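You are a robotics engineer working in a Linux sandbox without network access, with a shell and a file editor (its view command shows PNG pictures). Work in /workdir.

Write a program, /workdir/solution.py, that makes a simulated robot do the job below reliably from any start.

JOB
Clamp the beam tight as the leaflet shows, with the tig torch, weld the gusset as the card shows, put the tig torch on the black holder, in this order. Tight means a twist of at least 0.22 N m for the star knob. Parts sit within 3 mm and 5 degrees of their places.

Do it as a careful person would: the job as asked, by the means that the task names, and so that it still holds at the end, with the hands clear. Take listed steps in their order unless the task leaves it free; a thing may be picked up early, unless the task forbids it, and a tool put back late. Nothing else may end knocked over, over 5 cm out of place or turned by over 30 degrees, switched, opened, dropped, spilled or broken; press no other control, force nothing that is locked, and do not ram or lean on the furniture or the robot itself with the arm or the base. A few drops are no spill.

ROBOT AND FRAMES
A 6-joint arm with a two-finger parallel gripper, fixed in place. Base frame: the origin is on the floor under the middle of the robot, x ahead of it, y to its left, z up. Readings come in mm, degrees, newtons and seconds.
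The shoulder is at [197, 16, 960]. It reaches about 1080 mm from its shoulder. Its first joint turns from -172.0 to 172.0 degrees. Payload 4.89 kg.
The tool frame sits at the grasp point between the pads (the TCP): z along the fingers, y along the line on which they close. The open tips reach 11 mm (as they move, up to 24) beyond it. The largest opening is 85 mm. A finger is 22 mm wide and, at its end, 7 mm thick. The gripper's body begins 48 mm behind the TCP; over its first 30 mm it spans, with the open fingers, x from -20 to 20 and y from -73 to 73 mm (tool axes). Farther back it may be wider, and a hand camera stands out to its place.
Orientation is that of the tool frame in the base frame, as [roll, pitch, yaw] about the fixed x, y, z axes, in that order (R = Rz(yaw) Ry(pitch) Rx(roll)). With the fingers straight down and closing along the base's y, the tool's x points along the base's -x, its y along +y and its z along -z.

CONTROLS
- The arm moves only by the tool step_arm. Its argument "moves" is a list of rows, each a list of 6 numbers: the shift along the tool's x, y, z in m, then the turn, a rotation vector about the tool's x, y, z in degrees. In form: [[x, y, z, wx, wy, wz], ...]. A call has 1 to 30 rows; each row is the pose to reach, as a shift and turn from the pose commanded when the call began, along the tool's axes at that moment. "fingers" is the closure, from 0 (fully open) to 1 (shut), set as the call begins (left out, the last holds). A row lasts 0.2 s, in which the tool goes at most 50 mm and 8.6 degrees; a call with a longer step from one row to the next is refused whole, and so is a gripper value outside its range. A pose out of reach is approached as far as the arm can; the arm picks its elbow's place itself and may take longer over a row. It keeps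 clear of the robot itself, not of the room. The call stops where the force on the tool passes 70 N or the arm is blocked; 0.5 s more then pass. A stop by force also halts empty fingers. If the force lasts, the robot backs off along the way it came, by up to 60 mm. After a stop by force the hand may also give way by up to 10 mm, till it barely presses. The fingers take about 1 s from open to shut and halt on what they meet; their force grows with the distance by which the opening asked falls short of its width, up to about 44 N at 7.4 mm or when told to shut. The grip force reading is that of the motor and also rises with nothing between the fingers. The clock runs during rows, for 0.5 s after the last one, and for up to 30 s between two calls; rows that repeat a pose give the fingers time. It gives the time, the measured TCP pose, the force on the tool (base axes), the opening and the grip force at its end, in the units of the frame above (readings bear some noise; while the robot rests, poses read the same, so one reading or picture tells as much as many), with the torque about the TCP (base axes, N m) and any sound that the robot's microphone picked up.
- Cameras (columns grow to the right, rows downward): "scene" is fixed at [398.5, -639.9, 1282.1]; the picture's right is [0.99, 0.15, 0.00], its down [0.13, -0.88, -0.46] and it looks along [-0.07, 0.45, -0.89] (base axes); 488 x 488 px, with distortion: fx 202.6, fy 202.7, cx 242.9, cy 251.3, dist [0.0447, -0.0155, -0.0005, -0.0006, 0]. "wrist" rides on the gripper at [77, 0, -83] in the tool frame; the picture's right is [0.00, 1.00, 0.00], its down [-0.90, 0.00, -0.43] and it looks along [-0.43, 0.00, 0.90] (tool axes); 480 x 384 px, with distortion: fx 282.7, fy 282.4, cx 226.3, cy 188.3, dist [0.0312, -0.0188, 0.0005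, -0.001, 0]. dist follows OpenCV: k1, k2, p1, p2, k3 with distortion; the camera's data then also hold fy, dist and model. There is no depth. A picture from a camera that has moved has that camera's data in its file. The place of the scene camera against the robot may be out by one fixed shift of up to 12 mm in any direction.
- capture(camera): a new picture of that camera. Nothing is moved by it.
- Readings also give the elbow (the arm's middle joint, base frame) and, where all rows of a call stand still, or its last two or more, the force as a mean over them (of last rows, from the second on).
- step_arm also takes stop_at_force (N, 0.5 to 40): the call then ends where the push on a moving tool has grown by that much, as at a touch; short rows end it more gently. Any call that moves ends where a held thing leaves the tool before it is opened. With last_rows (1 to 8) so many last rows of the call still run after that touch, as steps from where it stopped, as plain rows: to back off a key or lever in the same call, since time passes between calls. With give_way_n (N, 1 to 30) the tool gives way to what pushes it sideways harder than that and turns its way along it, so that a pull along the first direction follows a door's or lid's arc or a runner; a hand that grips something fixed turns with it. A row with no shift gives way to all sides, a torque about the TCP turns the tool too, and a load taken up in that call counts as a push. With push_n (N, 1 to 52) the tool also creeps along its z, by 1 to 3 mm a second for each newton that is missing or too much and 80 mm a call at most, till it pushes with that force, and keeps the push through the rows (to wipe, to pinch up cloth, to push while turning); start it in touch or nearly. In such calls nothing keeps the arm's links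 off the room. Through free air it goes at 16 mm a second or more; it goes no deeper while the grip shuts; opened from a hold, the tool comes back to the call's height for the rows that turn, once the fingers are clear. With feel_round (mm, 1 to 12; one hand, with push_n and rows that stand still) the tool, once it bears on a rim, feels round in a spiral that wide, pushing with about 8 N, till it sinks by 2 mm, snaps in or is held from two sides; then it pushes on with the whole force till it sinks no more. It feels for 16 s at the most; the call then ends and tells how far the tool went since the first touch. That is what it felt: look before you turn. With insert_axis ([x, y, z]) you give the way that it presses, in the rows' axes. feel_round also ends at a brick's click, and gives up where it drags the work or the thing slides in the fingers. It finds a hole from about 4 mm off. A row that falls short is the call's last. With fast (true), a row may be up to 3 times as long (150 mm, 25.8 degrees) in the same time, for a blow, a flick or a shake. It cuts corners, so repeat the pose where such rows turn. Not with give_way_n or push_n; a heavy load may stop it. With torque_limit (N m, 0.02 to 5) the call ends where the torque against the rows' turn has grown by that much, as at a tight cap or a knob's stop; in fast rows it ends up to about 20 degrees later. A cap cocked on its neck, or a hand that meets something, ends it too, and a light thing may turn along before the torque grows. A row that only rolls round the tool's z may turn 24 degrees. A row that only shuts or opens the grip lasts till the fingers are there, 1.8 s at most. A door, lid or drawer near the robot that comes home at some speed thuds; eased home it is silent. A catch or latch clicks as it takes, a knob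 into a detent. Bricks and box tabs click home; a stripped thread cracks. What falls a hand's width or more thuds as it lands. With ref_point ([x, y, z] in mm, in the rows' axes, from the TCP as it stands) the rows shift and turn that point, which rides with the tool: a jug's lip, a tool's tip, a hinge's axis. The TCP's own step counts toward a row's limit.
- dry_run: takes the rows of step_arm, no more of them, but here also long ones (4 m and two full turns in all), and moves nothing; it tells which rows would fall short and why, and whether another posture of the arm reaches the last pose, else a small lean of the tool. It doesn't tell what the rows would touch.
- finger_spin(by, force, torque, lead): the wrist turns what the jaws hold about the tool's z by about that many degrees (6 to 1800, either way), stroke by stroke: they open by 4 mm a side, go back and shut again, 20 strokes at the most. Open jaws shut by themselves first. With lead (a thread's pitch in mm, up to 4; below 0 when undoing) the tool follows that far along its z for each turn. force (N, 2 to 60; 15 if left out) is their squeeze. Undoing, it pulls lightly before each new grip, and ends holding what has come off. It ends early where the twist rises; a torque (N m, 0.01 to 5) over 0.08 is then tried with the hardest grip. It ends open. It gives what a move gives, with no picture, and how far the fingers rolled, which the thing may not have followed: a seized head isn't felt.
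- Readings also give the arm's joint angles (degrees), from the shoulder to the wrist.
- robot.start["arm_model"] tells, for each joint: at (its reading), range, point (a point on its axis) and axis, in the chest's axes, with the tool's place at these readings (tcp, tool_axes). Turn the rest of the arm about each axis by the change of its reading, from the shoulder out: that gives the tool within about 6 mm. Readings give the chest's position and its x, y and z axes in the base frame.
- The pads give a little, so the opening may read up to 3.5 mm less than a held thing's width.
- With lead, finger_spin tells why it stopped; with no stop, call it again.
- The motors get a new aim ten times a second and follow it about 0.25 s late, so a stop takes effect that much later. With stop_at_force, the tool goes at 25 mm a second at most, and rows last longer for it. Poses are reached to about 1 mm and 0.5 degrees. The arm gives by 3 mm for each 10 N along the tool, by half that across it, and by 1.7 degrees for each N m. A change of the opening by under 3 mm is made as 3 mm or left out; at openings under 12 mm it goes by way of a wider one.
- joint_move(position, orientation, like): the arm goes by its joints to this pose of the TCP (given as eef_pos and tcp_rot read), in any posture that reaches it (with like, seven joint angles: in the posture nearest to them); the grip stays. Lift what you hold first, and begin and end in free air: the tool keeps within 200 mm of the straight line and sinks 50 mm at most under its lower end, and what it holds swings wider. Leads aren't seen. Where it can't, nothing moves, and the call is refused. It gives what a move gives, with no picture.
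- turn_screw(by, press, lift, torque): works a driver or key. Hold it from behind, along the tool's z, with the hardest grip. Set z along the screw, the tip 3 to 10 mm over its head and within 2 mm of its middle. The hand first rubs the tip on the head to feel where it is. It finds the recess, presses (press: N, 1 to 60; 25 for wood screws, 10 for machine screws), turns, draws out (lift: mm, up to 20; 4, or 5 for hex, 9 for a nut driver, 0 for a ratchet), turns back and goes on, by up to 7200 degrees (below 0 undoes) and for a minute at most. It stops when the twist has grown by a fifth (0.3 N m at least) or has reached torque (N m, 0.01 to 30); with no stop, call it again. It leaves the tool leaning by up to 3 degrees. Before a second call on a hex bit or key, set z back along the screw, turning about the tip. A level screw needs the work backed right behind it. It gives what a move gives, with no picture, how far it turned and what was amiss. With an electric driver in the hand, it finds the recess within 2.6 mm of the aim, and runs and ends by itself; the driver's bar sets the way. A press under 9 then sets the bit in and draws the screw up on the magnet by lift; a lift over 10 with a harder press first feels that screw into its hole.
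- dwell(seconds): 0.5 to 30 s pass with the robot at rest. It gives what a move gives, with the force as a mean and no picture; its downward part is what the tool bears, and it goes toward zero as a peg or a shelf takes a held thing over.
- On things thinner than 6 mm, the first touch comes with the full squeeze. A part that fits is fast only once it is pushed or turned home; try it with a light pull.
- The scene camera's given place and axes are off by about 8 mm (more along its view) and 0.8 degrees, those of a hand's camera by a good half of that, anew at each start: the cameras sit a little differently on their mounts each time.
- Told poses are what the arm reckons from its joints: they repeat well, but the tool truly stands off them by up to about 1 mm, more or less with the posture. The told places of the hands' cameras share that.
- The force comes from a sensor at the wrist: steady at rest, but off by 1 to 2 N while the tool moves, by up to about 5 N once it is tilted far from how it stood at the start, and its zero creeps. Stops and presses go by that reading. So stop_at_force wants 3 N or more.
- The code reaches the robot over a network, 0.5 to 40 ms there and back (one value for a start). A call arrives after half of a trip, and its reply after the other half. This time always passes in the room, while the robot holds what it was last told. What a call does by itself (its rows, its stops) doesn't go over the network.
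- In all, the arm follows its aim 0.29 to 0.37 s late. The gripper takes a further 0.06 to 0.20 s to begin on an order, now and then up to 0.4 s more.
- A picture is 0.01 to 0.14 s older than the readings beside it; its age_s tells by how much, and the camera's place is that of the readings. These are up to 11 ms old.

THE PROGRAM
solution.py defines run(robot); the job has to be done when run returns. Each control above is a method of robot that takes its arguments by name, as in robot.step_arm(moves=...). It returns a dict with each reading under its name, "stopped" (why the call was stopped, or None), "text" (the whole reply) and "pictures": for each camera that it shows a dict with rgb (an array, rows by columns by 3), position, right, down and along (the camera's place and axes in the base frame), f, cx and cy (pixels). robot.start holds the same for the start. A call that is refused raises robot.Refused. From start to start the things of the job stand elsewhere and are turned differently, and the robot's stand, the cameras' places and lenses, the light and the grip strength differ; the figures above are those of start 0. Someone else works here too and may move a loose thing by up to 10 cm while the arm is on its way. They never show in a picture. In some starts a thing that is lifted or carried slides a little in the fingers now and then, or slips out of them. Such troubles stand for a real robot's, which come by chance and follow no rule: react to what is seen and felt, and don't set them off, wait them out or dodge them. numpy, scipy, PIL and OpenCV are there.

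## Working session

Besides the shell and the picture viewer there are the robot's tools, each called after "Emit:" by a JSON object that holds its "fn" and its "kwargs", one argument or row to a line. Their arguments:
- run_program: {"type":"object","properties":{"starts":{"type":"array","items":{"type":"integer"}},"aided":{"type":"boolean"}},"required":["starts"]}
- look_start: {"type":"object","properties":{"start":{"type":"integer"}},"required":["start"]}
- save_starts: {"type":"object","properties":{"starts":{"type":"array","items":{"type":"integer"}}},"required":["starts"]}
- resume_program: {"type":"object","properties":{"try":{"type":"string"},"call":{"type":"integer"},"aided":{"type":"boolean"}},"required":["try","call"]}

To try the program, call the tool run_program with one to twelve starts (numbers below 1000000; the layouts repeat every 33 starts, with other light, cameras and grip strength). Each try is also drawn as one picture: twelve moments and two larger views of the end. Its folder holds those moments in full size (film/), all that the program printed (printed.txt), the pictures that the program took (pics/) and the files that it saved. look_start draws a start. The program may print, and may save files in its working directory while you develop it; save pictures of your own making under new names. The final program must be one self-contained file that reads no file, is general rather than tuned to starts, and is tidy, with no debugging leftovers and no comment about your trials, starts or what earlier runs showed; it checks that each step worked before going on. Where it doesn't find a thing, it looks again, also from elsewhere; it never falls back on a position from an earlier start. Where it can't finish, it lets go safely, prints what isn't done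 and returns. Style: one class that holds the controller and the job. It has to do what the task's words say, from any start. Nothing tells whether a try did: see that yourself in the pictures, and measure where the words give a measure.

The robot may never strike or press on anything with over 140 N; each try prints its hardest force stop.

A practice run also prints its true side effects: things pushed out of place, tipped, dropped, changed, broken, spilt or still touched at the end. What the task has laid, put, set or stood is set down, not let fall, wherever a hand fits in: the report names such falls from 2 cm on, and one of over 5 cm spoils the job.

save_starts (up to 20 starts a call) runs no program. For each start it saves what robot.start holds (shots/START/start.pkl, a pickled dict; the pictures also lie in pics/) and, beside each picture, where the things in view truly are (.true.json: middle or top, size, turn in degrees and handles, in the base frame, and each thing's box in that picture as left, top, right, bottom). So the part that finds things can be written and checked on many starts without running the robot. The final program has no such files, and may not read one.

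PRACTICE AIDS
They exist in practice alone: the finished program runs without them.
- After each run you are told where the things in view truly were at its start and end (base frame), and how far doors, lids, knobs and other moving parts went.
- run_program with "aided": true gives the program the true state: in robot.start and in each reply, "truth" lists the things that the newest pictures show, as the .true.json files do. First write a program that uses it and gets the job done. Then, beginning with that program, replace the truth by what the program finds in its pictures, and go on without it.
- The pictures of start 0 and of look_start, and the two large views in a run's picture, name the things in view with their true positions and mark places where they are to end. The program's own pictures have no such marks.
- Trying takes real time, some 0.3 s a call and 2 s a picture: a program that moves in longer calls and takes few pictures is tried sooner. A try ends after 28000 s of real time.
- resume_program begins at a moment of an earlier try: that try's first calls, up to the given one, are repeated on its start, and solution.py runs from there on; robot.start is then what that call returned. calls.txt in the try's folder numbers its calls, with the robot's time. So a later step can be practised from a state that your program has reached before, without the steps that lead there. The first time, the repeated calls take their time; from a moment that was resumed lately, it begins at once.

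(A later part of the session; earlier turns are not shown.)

```bash
cd /workdir; cat solution.py | sed -n 1,620p
```

```text
"""Builds the short beam in its jig as the leaflet shows, welds the gusset and puts the torch back.

The hand camera finds the jig by its yellow rings and each part by its edges. Every move is planned round
what has been found, made by touch and checked in a picture; a part that slips or is moved is looked for anew.

Lengths are in mm, angles in degrees, poses are 4x4 matrices. The jig frame has its origin in the
middle of the plate's top, x across the plate away from the robot, y along it and z up.
"""
from functools import lru_cache
from itertools import chain, combinations, islice, permutations, product
from types import SimpleNamespace as Record

import cv2
import numpy as np
from scipy import ndimage
from scipy.optimize import least_squares
from scipy.spatial.transform import Rotation

# ---------------------------------------------------------------------------------------- poses

UP = np.array([0.0, 0.0, 1.0])


def unit(v):
    v = np.asarray(v, float)
    return v / np.maximum(np.linalg.norm(v, axis=-1, keepdims=True), 1e-9)


def shift(x=0.0, y=0.0, z=0.0):
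    pose = np.eye(4)
    pose[:3, 3] = x, y, z
    return pose


def turn(x=0.0, y=0.0, z=0.0):
    """The turn about a rotation vector."""
    pose = np.eye(4)
    pose[:3, :3] = Rotation.from_rotvec([x, y, z], degrees=True).as_matrix()
    return pose


def inv(pose):
    return np.linalg.inv(pose)


def apply(pose, points):
    return np.asarray(points, float) @ pose[:3, :3].T + pose[:3, 3]


def twist(pose):
    """A pose as its shift and rotation vector."""
    return np.r_[pose[:3, 3], Rotation.from_matrix(pose[:3, :3]).as_rotvec(degrees=True)]


def untwist(six):
    return shift(*six[:3]) @ turn(*six[3:])


def yaw_of(pose):
    return np.degrees(np.arctan2(pose[1, 0], pose[0, 0]))


def wrap(angle, period=360.0):
    return (angle + period / 2) % period - period / 2


def apart(first, second):
    """The distance and the angle between two poses."""
    return np.linalg.norm(twist(inv(first) @ second).reshape(2, 3), axis=1)


def tilt(pose):
    """How far a pose's z axis is from the vertical."""
    return np.degrees(np.arccos(min(abs(pose[2, 2]), 1.0)))


def fallen(pose):
    return pose[2, 2] < 0.985


def withdrawn(tool, distance):
    """A tool pose drawn up by a distance, along its pads."""
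    return shift(*distance * unit(UP - tool[2, 1] * tool[:3, 1])) @ tool


def about(point, pose):
    """The same turn, about another point."""
    return shift(*point) @ pose @ shift(*-np.asarray(point))


def aligning(source, goal):
    """The least turn that takes one direction to another."""
    axis = np.cross(source, goal)
    return turn(*unit(axis) * np.degrees(np.arctan2(np.linalg.norm(axis), np.dot(source, goal))))


def line(start, goal, step):
    """The poses on the straight way from one pose to another, at most step mm and 6 degrees apart."""
    way = twist(inv(start) @ goal)
    count = int(max(apart(start, goal) / (step, 6))) + 1
    return [start @ untwist(way * (k + 1) / count) for k in range(count)]


def mean_pose(poses):
    return poses[0] @ untwist(np.mean([twist(inv(poses[0]) @ p) for p in poses], 0))


def flat(x, y, z, yaw=0.0):
    return shift(x, y, z) @ turn(z=yaw)


def hand(x, y, z, heading=0.0, lean=0.0):
    """A tool pose, fingers down. The camera looks toward heading; lean swings its view down."""
    return flat(x, y, z, heading) @ turn(y=180 + lean)


# --------------------------------------------------------------------------------------- shapes
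# A shape is a set of convex solids (as planes) with sample points on their edges. Each sample
# holds: point, tangent, the normals of the two faces that meet there, and whether it is smooth.


def shape_of(samples, solids, corners):
    bounds = np.reshape([(c.min(0), c.max(0)) for c in corners], (-1, 2, 3))
    return Record(samples=samples, solids=solids, corners=corners, bounds=bounds)


def edge(a, b, n1, n2, smooth=0.0, step=2.5):
    a, b = np.asarray(a, float), np.asarray(b, float)
    count = max(1, int(round(np.linalg.norm(b - a) / step)))
    points = a + (np.arange(count)[:, None] + 0.5) / count * (b - a)
    return np.c_[points, np.tile(np.r_[unit(b - a), n1, n2, smooth], (count, 1))]


def loft(rings, smooth=False, step=2.5):
    """The convex solid through a stack of (outline, z); the outlines run counterclockwise."""
    rings = [np.c_[np.asarray(outline, float), np.full(len(outline), z)] for outline, z in rings]
    count = len(rings[0])
    sides = [unit(np.cross(np.roll(lo, -1, 0) - lo, hi - lo)) for lo, hi in zip(rings, rings[1:])]
    faces = [np.tile([0, 0, -1.0], (count, 1)), *sides, np.tile([0, 0, 1.0], (count, 1))]
    samples = []
    for k, ring in enumerate(rings):
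        for i in range(count):
            samples.append(edge(ring[i], ring[(i + 1) % count], faces[k][i], faces[k + 1][i], 0, step))
            if k < len(sides):
                samples.append(edge(ring[i], rings[k + 1][i], sides[k][i - 1], sides[k][i], smooth, step))
    planes = [np.c_[n, (n * ring).sum(1)] for n, ring in zip(sides, rings)]
    planes.append([[0, 0, -1, -rings[0][0, 2]], [0, 0, 1, rings[-1][0, 2]]])
    return shape_of(np.vstack(samples), [np.vstack(planes)], [np.vstack(rings)])


def oblong(x0, x1, y0, y1):
    return [(x0, y0), (x1, y0), (x1, y1), (x0, y1)]


def circle(radius, count=24, x=0.0, y=0.0):
    angles = np.arange(count) * 2 * np.pi / count
    return np.c_[x + radius * np.cos(angles), y + radius * np.sin(angles)]


def box(x0, x1, y0, y1, z0, z1, step=2.5):
    outline = oblong(x0, x1, y0, y1)
    return loft([(outline, z0), (outline, z1)], step=step)


def lathe(profile, x=0.0, y=0.0):
    """A convex solid of revolution from (radius, z) pairs."""
    return loft([(circle(radius, 24, x, y), z) for radius, z in profile], smooth=True)


def rounded_box(x, y, z, radius):
    """A box that reaches x, y and z to either side, with all its edges rounded."""
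    arc = circle(radius, 12)[:4]
    rings = [([(i * (x - radius + size * a / radius), j * (y - radius + size * b / radius))
               for i, j in ((1, 1), (-1, 1), (-1, -1), (1, -1)) for a, b in arc[::i * j]], side * (z - radius + height))
             for side in (-1, 1) for size, height in np.maximum(arc, (0.3, 0))[::side]]
    return loft(rings)


def outlined(shape):
    """The shape with no edges but its outline."""
    return shape_of(np.c_[shape.samples[:, :12], np.ones(len(shape.samples))], shape.solids, shape.corners)


def cable(radius, *points):
    """A chain of square rods through the points."""
    rod = lambda way: box(-radius, radius, -radius, radius, -2, np.linalg.norm(way) + 2, 99)
    return join(*(placed(rod(way), shift(*start) @ aligning(UP, unit(way)))
                  for start, way in zip(points, np.diff(points, axis=0))))


def marking(outline, z):
    """An outline on a level face: a painted ring or the mouth of a hole."""
    ring = np.c_[np.asarray(outline, float), np.full(len(outline), z)]
    samples = [edge(a, b, (0, 0, 1), (0, 0, -1)) for a, b in zip(ring, np.roll(ring, -1, 0))]
    return shape_of(np.vstack(samples), [], [])


def filled(surface, *pieces):
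    """A shape with the edges of a surface that isn't convex, and convex pieces as its body."""
    body = join(*pieces)
    return shape_of(surface.samples, body.solids, body.corners)


def join(*shapes):
    return shape_of(np.vstack([s.samples for s in shapes]), [p for s in shapes for p in s.solids],
                    [c for s in shapes for c in s.corners])


def placed(shape, pose):
    s, rot = shape.samples, pose[:3, :3]
    samples = np.c_[apply(pose, s[:, :3]), s[:, 3:6] @ rot.T, s[:, 6:9] @ rot.T, s[:, 9:12] @ rot.T, s[:, 12]]
    solids = [np.c_[p[:, :3] @ rot.T, p[:, 3] + p[:, :3] @ rot.T @ pose[:3, 3]] for p in shape.solids]
    return shape_of(samples, solids, [apply(pose, c) for c in shape.corners])


def hidden(points, eye, solids, grow=-0.3):
    """Which points have one of the solids between them and the eye."""
    rays = eye - points
    out = np.zeros(len(points), bool)
    for planes in solids:
        slope = rays @ planes[:, :3].T
        slope[np.abs(slope) < 1e-9] = 1e-9
        reach = (planes[:, 3] + grow - points @ planes[:, :3].T) / slope
        enter = np.where(slope < 0, reach, 0).max(1)
        leave = np.where(slope > 0, reach, 1).min(1)
        out |= np.maximum(enter, 0) < leave
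    return out


# ------------------------------------------------------------------------------------ the robot

SHOULDER = np.array([60.0, 0.0, 960.0])
UPPER_ARM, FOREARM, SIDE_STEP, WRIST_STEP, TOOL_LENGTH = 425.0, 392.0, 134.0, 100.0, 242.0
JOINT_LOW = np.array([-165.0, -90.0, 10.0, -60.0, 20.0, -171.0])
JOINT_HIGH = np.array([165.0, 108.0, 160.0, 218.0, 143.0, 171.0])
LEAST_PAN = -105.0
ARM_RADIUS, FULL_OPENING = 61.0, 85.0


def joints_for(tool):
    """The elbow-up joint angles for a tool pose in the base frame, or None if out of reach."""
    x_axis, z_axis = tool[:3, 0], tool[:3, 2]
    wrist = tool[:3, 3] - TOOL_LENGTH * z_axis - SHOULDER
    radius = np.hypot(wrist[0], wrist[1])
    if radius < 2 * SIDE_STEP:
        return None
    pan = np.arctan2(wrist[1], wrist[0]) - np.arcsin(SIDE_STEP / radius)
    out, side = np.array([np.cos(pan), np.sin(pan), 0]), np.array([-np.sin(pan), np.cos(pan), 0])
    step = unit(np.cross(z_axis, side))
    inner = wrist - WRIST_STEP * step
    cosine = ((inner @ out) ** 2 + inner[2] ** 2 - UPPER_ARM ** 2 - FOREARM ** 2) / (2 * UPPER_ARM * FOREARM)
    if abs(cosine) > 1:
        return None
    elbow = np.arccos(cosine)
    lift = np.arctan2(inner @ out, inner[2]) - np.arctan2(FOREARM * np.sin(elbow), UPPER_ARM + FOREARM * cosine)
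    pitch = lift + elbow + np.arctan2(step[2], step @ out)
    roll = np.arctan2(-x_axis @ np.cross(z_axis, step), -x_axis @ step)
    q = np.degrees([pan, lift, elbow, pitch, np.arccos(z_axis @ side), roll])
    return q if np.all((q > JOINT_LOW) & (q < JOINT_HIGH)) else None


def posture(q):
    """The tool pose at these joint angles, and the middles of balls that wrap forearm and wrist."""
    elbow = shift(*SHOULDER) @ turn(z=q[0]) @ turn(y=q[1]) @ shift(z=UPPER_ARM) @ turn(y=q[2])
    wrist = elbow @ shift(z=FOREARM) @ turn(y=-q[3]) @ shift(y=SIDE_STEP)
    flange = wrist @ shift(x=WRIST_STEP) @ turn(x=90 - q[4]) @ turn(y=180) @ turn(z=q[5])
    centres = np.vstack([apply(elbow, [(0, 7, z) for z in np.linspace(0, FOREARM, 8)]),
                         apply(wrist, [(0, -90, 0), (0, -45, 0), (-20, 0, 0), (50, 0, 0)]),
                         apply(flange, [(0, 0, -20), (0, 0, 30), (0, 0, 70)])])
    return flange @ shift(z=TOOL_LENGTH), centres


def tip_depth(opening):
    """How far the fingertips reach beyond the TCP: they swing on links 57 mm long."""
    return np.sqrt(57.1 ** 2 - (opening / 2 - 5.2) ** 2) - 32.8


def hand_blocks(opening):
    """The hand as boxes (x0, x1, y0, y1, z0, z1) in the tool frame, pads first."""
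    y, tip = opening / 2, tip_depth(opening)
    finger = [(-11, 11, y, y + 7.5, tip - 38, tip),
              (-9, 9, y + 7.5, y + 10, tip - 38, tip - 4),
              (-9, 9, y + 10, y + 14, tip - 38, tip - 11),
              (-16, 16, y, y + 35, tip - 62, tip - 38)]
    fingers = [b for x0, x1, y0, y1, z0, z1 in finger
               for b in ((x0, x1, y0, y1, z0, z1), (x0, x1, -y1, -y0, z0, z1))]
    span = min(75, y + 58)
    return fingers + [(-20, 20, -span, span, -100, min(-45, tip - 56)), (-39, 39, -39, 39, -175, -104),
                      (-59, -30, -21, 21, -126, -86), (39, 63, -10, 10, -130, -104),
                      (61, 101, -22, 22, -120, -80)]


def skin(block, step):
    """Points all over the faces of a box."""
    axes = [np.linspace(lo, hi, max(2, int(np.ceil((hi - lo) / step)) + 1))
            for lo, hi in zip(block[::2], block[1::2])]
    points = np.stack(np.meshgrid(*axes), -1).reshape(-1, 3)
    return points[((points == block[::2]) | (points == block[1::2])).any(1)]


@lru_cache(maxsize=None)
def hand_points(opening):
    blocks = hand_blocks(opening)
    return np.vstack([skin(b, 5.5) for b in blocks[:6]] + [skin(b, 12) for b in blocks[6:]])


def solids_near(shapes, low, high):
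    """The planes, corners and bounds of those solids of the shapes that reach into a box."""
    return [(shape.solids[k], shape.corners[k], shape.bounds[k]) for shape in shapes
            for k in np.flatnonzero(((shape.bounds[:, 0] < high) & (shape.bounds[:, 1] > low)).all(1))]


def clearance(points, shapes, radius=0.0):
    """The least distance, up to 30 mm, from balls round these points to the shapes."""
    least, columns = 30.0, points.T.copy()
    low, high = columns.min(1, initial=np.inf), columns.max(1, initial=-np.inf)
    for planes, _, (lo, hi) in solids_near(shapes, low - radius - least, high + radius + least):
        gap = np.maximum(lo[:, None] - columns, columns - hi[:, None]).max(0)
        near = gap < least + radius
        if near.any():
            outside = (planes[:, :3] @ columns[:, near] - planes[:, 3:]).max(0)
            least = min(least, np.maximum(outside, gap[near]).min() - radius)
    return least


def hand_clearance(tool, opening, shapes):
    """The least distance from the hand to the shapes."""
    points = apply(tool, hand_points(round(opening)))
    corners = [c for _, c, _ in solids_near(shapes, points.min(0) - 30, points.max(0) + 30)]
    corners = apply(inv(tool), np.vstack(corners + [np.zeros((0, 3))])).T.copy()
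    blocks = np.array(hand_blocks(opening))[..., None]
    poke = np.maximum(blocks[:, ::2] - corners, corners - blocks[:, 1::2]).max(1).min(initial=30)
    return min(poke, clearance(points, shapes))


# ------------------------------------------------------------------------------ the jig and kit

BENCH = -18.0
BENCH_AREA = (-251.5, 480.0, -545.0, 590.0)
HOLES = np.array([(50.5, 130), (50.5, -130), (-29.2, 169), (-29.2, -169), (-50.5, 130), (-50.5, -130)])
RINGS = join(*(marking(circle(radius, 24, x, y), 0) for x, y in HOLES for radius in (5.5, 8.1, 11.4)))
MIDDLE, STUD, BLOCK = 8.5, 105.0, 145.0
LENGTHWAYS = turn(x=90)


def mirrored(*shapes):
    """The shapes and their mirror images across the middle of the jig."""
    return join(*shapes, *(placed(s, np.diag([1.0, -1, 1, 1])) for s in shapes))


def beam(x, y, z0, z1, bevel):
    """A box that reaches x and y to either side, with its long edges bevelled."""
    half = [(x - bevel, z0), (x, z0 + bevel), (x, z1 - bevel), (x - bevel, z1)]
    section = half + [(-a, b) for a, b in half[::-1]]
    return placed(loft([(section, -y), (section, y)]), LENGTHWAYS)


JIG = join(box(-76, 76, -200, 200, BENCH, 0), box(59, 76, -125, -100, 0, 10), mirrored(
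    lathe([(4, 0), (4, 45)], MIDDLE, STUD), box(-15, 32, BLOCK - 8.5, BLOCK + 8.5, 0, 16), box(-15, 32, 34, 46, 0, 21),
    box(-4, 21, 46, 52, 0, 27.5), box(24.5, 48, 161, 169, 0, 19),
    lathe([(8, 0), (8, 7)], 64, 187), lathe([(8, 0), (8, 7)], -64, 187)))
SOCKETS = np.vstack([HOLES, list(product((23.5, 73.5), (275, 330, 385)))])
PIN_RACK = join(box(2.5, 93.5, 250, 410, BENCH, 1), *(marking(circle(6, 16, x, y), 1) for x, y in SOCKETS[6:]))
< truncated lines 364-371 >
...5, 480, -185, 110), 230)], step=99)
LEAFLET = loft([(oblong(-3, 300, -235, 235), 0), (oblong(150, 300, -235, 235), 305)], step=99)
WELDER = join(box(246, 520, -441, -301, BENCH, 186), box(255, 520, -390, -352, 186, 240),
              box(226, 246, -428, -388, 75, 115), *(box(223, 246, y - 14, y + 14, 9, 37) for y in (-332, -408)))
EARTH_LEAD = cable(4, (76, -112, 4), (103, -120, -6), (128, -135, -11), (143, -150, -14), (154, -175, -14),
                   (168, -270, -14), (179, -300, -4), (186, -315, 4), (197, -328, 15), (225, -332, 23))
TORCH_LEAD = join(cable(7, (-156.5, -400, 60), (-156.5, -440, 52), (-153, -473, 28),
                        (-125, -508, -3), (-85, -539, -15), (10, -555, -15)),
                  cable(7, (228, -408, 23), (190, -413, 16), (150, -429, -8),
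                        (134, -452, -15), (155, -485, -15), (250, -487, -15)))
FIXTURES = [JIG, PIN_RACK, BAR_RACK, HOLDER, CARD, WELDER, EARTH_LEAD, TORCH_LEAD]
BENCH_TOP = marking(oblong(*BENCH_AREA), BENCH)

TORCH_HOME = flat(-156.5, -312, 60)
TORCH_HEAD = shift(0, 101.5, -58.3) @ turn(x=11.8)
TORCH = outlined(join(
    rounded_box(11, 61, 10.5, 4),
    *(placed(lathe(p), LENGTHWAYS) for p in ([(6.5, -84), (6.5, -61)], [(6, 61), (6, 74)])),
    *(placed(lathe(p), TORCH_HEAD) for p in ([(0.3, 0), (1, 2), (1, 5)], [(4.7, 5), (5.3, 27)],
                                             [(5.3, 27), (8.3, 36), (8.7, 70)], [(5, 70), (5, 92)]))))

PIN = join(lathe([(3.5, 0), (5, 2), (5, 14)]), lathe([(8, 14), (8, 39), (5, 45)]))
TUBE = join(beam(12.5, 160, 0, 25, 1.2),
            *(placed(marking(oblong(-10.5, 10.5, 2, 23), 160), turn(z=a) @ LENGTHWAYS) for a in (0, 180)))
BAR = box(-4, 4, -160, 160, 0, 25)
CHANNEL = [(-12.5, 0), (-9.5, 0), (-9.5, 22), (9.5, 22), (9.5, 0), (12.5, 0), (12.5, 25), (-12.5, 25)]
RIB = filled(placed(loft([(CHANNEL, -24), (CHANNEL, 24)]), LENGTHWAYS),
             box(-12.5, -9.5, -24, 24, 0, 25), box(9.5, 12.5, -24, 24, 0, 25), box(-12.5, 12.5, -24, 24, 22, 25))
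GUSSET = join(box(-24, 24, -45, 45, 0, 4), lathe([(10, 4), (10, 26)]), marking(circle(4.5), 26))
STRAP = join(box(-11, 11, -48, 48, 0, 12), marking(circle(5), 12))
STAR = circle(1, 60) * (13.6 + 4.3 * np.abs(np.cos(np.arange(60) * np.pi / 10)) ** 1.3)[:, None]
KNOB = join(lathe([(8.5, 0), (8.5, 11)]), marking(circle(4.3), 25),
            filled(loft([(STAR, 11), (STAR, 25)], smooth=True), loft([(circle(13, 12), z) for z in (11, 25)]),
                   *(loft([(circle(3.6, 8, x, y), z) for z in (11, 25)]) for x, y in circle(13.6, 6))))


def handle(point, way, width, bite, cost=0.0):
    """A place to pinch: the closing line's middle and way (an azimuth or UP), and the pads' reach below it."""
    across = UP if way is UP else turn(z=way)[:3, 0]
    return Record(point=np.array(point, float), across=across, width=width, bite=bite, cost=cost)


def resting(shape, pose):
    """The pose of a shape, turned like this, that lies on the level z = 0 over the origin."""
    corners = apply(pose, np.vstack(shape.corners))
    middle = (corners.min(0) + corners.max(0)) / 2
    return shift(-middle[0], -middle[1], -corners[:, 2].min()) @ pose


def kind(name, shape, colour, period, most_tilt, handles, places, entry,
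         falls=(), leanings=(), doubles=(), props=(), flips=()):
    """A sort of part.

    period is the angle about z after which it looks the same, most_tilt how far from upright it can seem to be,
    and entry how far above its place it can first meet the jig. falls are the other ways in which it can be
    laid down, leanings those in which it is often found, and doubles the turns after which it looks much the same.
    props are poses on a fixture that help a fallen part up again, flips the angles about y that change nothing.
    """
    corners, s = np.vstack(shape.corners), shape.samples[::3]
    middle = (corners.min(0) + corners.max(0)) / 2
    rests = [shift(z=-corners[:, 2].min())] + [resting(shape, turn(*way)) for way in (*falls, *leanings)]
    return Record(name=name, shape=shape, colour=colour, period=period, most_tilt=most_tilt, handles=handles,
                  places=places, entry=entry, props=props, doubles=doubles, middle=middle,
                  rests=rests, landings=rests[:1 + len(falls)], turns=[turn(z=a) for a in range(0, 360, period)],
                  flips=[about(middle, turn(y=a)) for a in (0, *flips)], reach=np.ptp(corners, axis=0).max() / 2,
                  long=np.ptp(corners[:, 1]) > 200, inner=s[:, :3] - 2.5 * unit(s[:, 6:9] + s[:, 9:12]))


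# Colours against the bench's grey: log(red / green) and log(blue / green), and how far each may stray.
SHINY, STEEL = (-0.055, 0.04, 0.035, 0.16), (0.075, 0.0, 0.045, 0.07)
YELLOW, RED, BLUE = (0.07, -0.58, 0.2, 0.24), (0.95, 0.0, 0.4, 0.3), (-0.5, 0.6, 0.4, 0.4)
PINS = kind("pin", PIN, SHINY, 15, 130,
            [handle((0, 0, z), a, 16, 6, cost) for a in range(0, 180, 15) for z, cost in ((26, 0), (31, 0.6))]
            + [handle((0, y, 22.5), UP, 45, 6, 2) for y in (0, 6, -6)],
            [flat(x, y, -14) for x, y in HOLES], 14, falls=[(0, 90)], leanings=[(0, 75), (0, 60)])
ALONG = [((0, y, z), bite, abs(y) / 6 + cost) for y in (0, 12, -12, 24, -24)
         for z, bite, cost in ((12.5, 8, 0), (19, 8, 2.6), (22, 2, 6))]
TUBES = kind("square tube", TUBE, STEEL, 180, 45, [handle(p, 0, 25, bite, cost) for p, bite, cost in ALONG],
             [flat(-29, 0, 0)], 31, flips=(90, 180, 270))
BARS = kind("flat bar", BAR, STEEL, 180, 90,
            [handle(p, 0, 8, bite, cost) for p, bite, cost in ALONG] + [handle((0, 0, 12.5), UP, 25, 2)],
            [flat(37.5, 0, 0)], 31, falls=[(0, 90)], flips=(180,),
            props=[flat(RACK_SIDE - 4.5, 20, -2, yaw) @ resting(BAR, turn(y=roll))
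                   for yaw in (0, 180) for roll in (90, -90)])
RIBS = kind("rib", RIB, STEEL, 180, 180,
            [handle((0, y, 18), 0, 25, 7, abs(y) / 8) for y in (0, 10, -10)]
            + [handle((0, 0, z), 90, 48, 8, 1) for z in (18, 12.5)] + [handle((0, 0, 12.5), UP, 25, 8, 1)],
            [flat(MIDDLE, y, 0, 90) for y in (BLOCK, -BLOCK)], 25,
            falls=[(0, 90), (90, 0), (0, 180)], doubles=[about((0, 0, 12.5), turn(y=a)) for a in (90, 180, 270)])
GUSSETS = kind("gusset", GUSSET, STEEL, 180, 180,
               [handle((0, 0, 17), a, 20, 8, 0.3 * (a % 90 > 0)) for a in range(0, 180, 15)]
               + [handle((0, y, 2), 0, 48, 8, cost) for y, cost in ((32, 3), (-32, 3), (0, 4))]
               + [handle((x, y, 2), UP, 4, 6, 3) for x in (15, -15) for y in (24, -24)],
               [flat(MIDDLE, 0, 21)], 7, falls=[(0, 50), (68, 0), (0, 122.5), (0, 180)], leanings=[(148, 0)],
               doubles=[about((0, 0, 2), turn(y=180))])
STRAPS = kind("strap", STRAP, YELLOW, 180, 90,
              [handle((0, y, 6), 0, 22, 4, abs(y) / 12) for y in (0, 18, -18, 36, -36)]
              + [handle((x, 0, 6), UP, 12, 4) for x in (0, 6, -6)],
              [flat(MIDDLE, y, 25, 90) for y in (STUD, -STUD)], 20, falls=[(0, 50), (0, 90)], flips=(180,))
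KNOBS = kind("star knob", KNOB, RED, 60, 180,
             [handle((0, 0, 19), a, 35, 8, 1.5 * (a % 60 == 0)) for a in range(0, 180, 30)],
             [flat(MIDDLE, y, 37) for y in (STUD, -STUD)], 8,
             falls=[(90, 0), (0, 180)], leanings=[(58, 0)], doubles=[turn(z=20), turn(z=-20)])
TORCHES = kind("tig torch", TORCH, BLUE, 360, 100,
               [handle((0, y, 0), way, width, 8, (24 - y) / 12)
                for way, width in ((0, 22), (UP, 21)) for y in (24, 12, 0)],
               [TORCH_HOME], 18, falls=[(0, 90), (0, -90)],
               props=[shift(z=8) @ TORCH_HOME @ turn(y=roll) for roll in (35, -35)])
TORCHES.inner = TORCHES.inner[np.abs(TORCHES.inner[:, 1]) < 58]
KIT = PINS, TUBES, BARS, RIBS, GUSSETS, STRAPS, KNOBS


def thing(of_kind, pose, upset=False):
    """A part in a pose. One that is upset has had a fall or a knock, and may lie in any way and on anything."""
    if pose[2, 2] < 0.7:
        pose = max((pose @ flip for flip in of_kind.flips), key=lambda p: round(p[2, 2], 3))
    if of_kind is PINS and fallen(pose):
        pose = pose @ turn(z=np.degrees(np.arctan2(-pose[2, 1], -pose[2, 0])))
    return Record(kind=of_kind, pose=pose, body=placed(of_kind.shape, pose), upset=upset, measured=0, wedged=False)


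def attitudes(of_kind):
    """Poses that between them come near to every way in which a part can lie or lean."""
    k, corners = np.arange(4000), np.vstack(of_kind.shape.corners) - of_kind.middle
    heights, angles = np.linspace(1, np.cos(np.radians(of_kind.most_tilt)), len(k)), k * np.pi * (3 - 5 ** 0.5)
    ups = np.c_[np.c_[np.cos(angles), np.sin(angles)] * np.sqrt(1 - heights ** 2)[:, None], heights]
    ups = ups[np.abs(ups[:, 1]) * of_kind.reach < 34]
    poses, gaps = list(of_kind.rests), np.full(len(ups), np.inf)
    for pose in poses:
        for t in of_kind.turns:
            gaps = np.minimum(gaps, np.abs((ups - (pose @ t)[2, :3]) @ corners[::1 + len(corners) // 60].T).max(1))
        if pose is poses[-1] and gaps.max() > (5.5 if of_kind is not TORCHES else 16):
            poses.append(resting(of_kind.shape, aligning(ups[gaps.argmax()], UP)))
    return poses


def middle_of(part):
    return apply(part.pose, part.kind.middle)


def on_jig(part):
    return (np.abs(middle_of(part)[:2]) < (76, 200)).all()


def lowest(shape, pose):
    return apply(pose, np.vstack(shape.corners))[:, 2].min()


def edge_room(part):
    """How far a part keeps from the edges of the bench."""
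    corners = np.vstack(part.body.corners)[:, :2]
    return min((corners - BENCH_AREA[::2]).min(), (BENCH_AREA[1::2] - corners).min())


def landings(part):
    """The ways to lay a part down, each turned as little as can be: those nearer to upright, and last as it lies."""
    angle, poses = lambda pose: apart(pose, part.pose)[1], []
    for rest in part.kind.landings:
        spins = [(part.pose @ inv(rest @ t), rest @ t) for t in part.kind.turns]
        turned = (turn(z=np.degrees(np.arctan2(s[1, 0] - s[0, 1], s[0, 0] + s[1, 1]))) @ pose for s, pose in spins)
        poses.append(min(turned, key=angle))
    as_it_lies = min(poses, key=angle)
    return [pose for pose in poses if pose[2, 2] > as_it_lies[2, 2] + 0.1 and part.kind is not PINS] + [as_it_lies]


def grip_at(part, pinch, flip, lean, bite, skew, level, cost):
    """The tool's pose, and the part's pose in the tool, for one way to take a part by a handle."""
    across, point = part.pose[:3, :3] @ pinch.across, apply(part.pose, pinch.point)
    sine, cosine = abs(np.sin(np.radians(lean))), np.cos(np.radians(lean))
    inward = min(22, bite / max(sine, 1e-6)) / 2
    tool = hand(*point, np.degrees(np.arctan2(across[1], across[0])) + 90 + flip, lean)
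    tool = tool @ shift(np.sign(lean) * (11 - inward), 0, (bite - inward * sine) / cosine - tip_depth(pinch.width))
    square = about(point, aligning(across * [1, 1, 0], across)) @ tool
    span = pinch.width / np.cos(np.radians(skew)) + 22 * np.tan(np.radians(abs(skew))) + 25 * level * abs(across[2])
    return Record(tool=about(point, turn(z=skew)) @ (tool if level else square), hold=inv(square) @ part.pose,
                  width=pinch.width, span=span, skew=skew, cost=cost)


def grips(part, skews=(0,), lean_step=10):
    """The ways to take a part, best first.

    A skew grip comes down turned against the part, and a level one doesn't follow its slope:
    the closing fingers then draw the part square.
    """
    pinches = [(h, abs(part.pose[2, :3] @ h.across)) for h in part.kind.handles]
    pinches = [(h, level, h.cost + (4 + 3 * slope if level else 10 * slope ** 2))
               for h, slope in pinches for level in (False, True)
               if slope < (0.2 if part.kind is PINS else 0.72) and (slope > 0.2 or not level)]
    choices = product(pinches, (0, 180), np.arange(-60, 61, lean_step), (0, 2, 4, 6), skews)
    ways = [(h, flip, lean, h.bite - less, skew, level, cost + 0.4 * less + (lean / 30) ** 2 + abs(skew) / 8)
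            for (h, level, cost), flip, lean, less, skew in choices
            if h.bite - less >= 2 and (not skew or h.width <= 25 and not level)]
    return (grip_at(part, *way) for way in sorted(ways, key=lambda way: way[-1]))


# --------------------------------------------------------------------------------------- seeing
# A view holds an undistorted picture, the camera's pose and a mask of what the hand leaves free.


def straightened(picture):
    """The picture without lens distortion, scaled so that its light parts are about 1."""
    f, cx, cy = picture["f"], picture["cx"], picture["cy"]
    lens = np.array([[f, 0, cx], [0, picture.get("fy", f), cy], [0, 0, 1]])
    ideal = np.array([[f, 0, cx], [0, f, cy], [0, 0, 1]])
    rgb = np.asarray(picture["rgb"], np.float32)
    maps = cv2.initUndistortRectifyMap(lens, np.asarray(picture.get("dist", np.zeros(5)), float), None, ideal,
                                       rgb.shape[1::-1], cv2.CV_32FC1)
    image = cv2.remap(rgb, *maps, cv2.INTER_CUBIC, borderMode=cv2.BORDER_REPLICATE)
    return cv2.GaussianBlur(image, (0, 0), 0.6) / np.float32(max(np.percentile(rgb[:220].mean(2), 80), 20))


def pixels(view, local):
    """Where points given in the camera's frame lie in the picture."""
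    return local[..., :2] / np.maximum(local[..., 2:], 1.0) * view.f + view.centre


def project(view, points):
    return pixels(view, apply(inv(view.pose), points))


def sample(image, uv, outside=0.0):
    """Reads an image at an array of pixel positions with two or more leading axes."""
    uv = np.asarray(uv, np.float32)
    if not uv.size:
        return np.zeros(uv.shape[:-1] + image.shape[2:], np.float32)
    values = cv2.remap(image, uv.reshape(len(uv), -1, 2), None, cv2.INTER_LINEAR,
                       borderMode=cv2.BORDER_CONSTANT, borderValue=(outside,) * 3)
    return values.reshape(uv.shape[:-1] + image.shape[2:])


def free_mask(view, margin):
    """1 where the picture shows the room, 0 where it shows the hand and along its border."""
    mask = np.zeros(view.image.shape[:2], np.uint8)
    for block in hand_blocks(view.opening)[:9]:
        corners = project(view, apply(view.tool, list(product(block[:2], block[2:4], block[4:]))))
        cv2.fillConvexPoly(mask, cv2.convexHull(np.clip(corners, -3000, 3000).round().astype(np.int32)), 1)
    mask[[0, -1]] = mask[:, [0, -1]] = 1
    return (cv2.distanceTransform(1 - mask, cv2.DIST_L2, 3) > margin).astype(np.float32)


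def level_grid(x0, x1, y0, y1, z, step):
    x, y = np.meshgrid(np.arange(x0, x1, step), np.arange(y0, y1, step), indexing="ij")
    return np.stack([x, y, np.full_like(x, z, dtype=float)], -1)


def peaks(score, floor, spacing, most):
    """The indices of the highest local maxima of a map."""
    tops = np.argwhere((score >= ndimage.maximum_filter(score, spacing)) & (score > floor))
    return [tuple(t) for t in tops[np.argsort(-score[tuple(tops.T)])][:most]]
```

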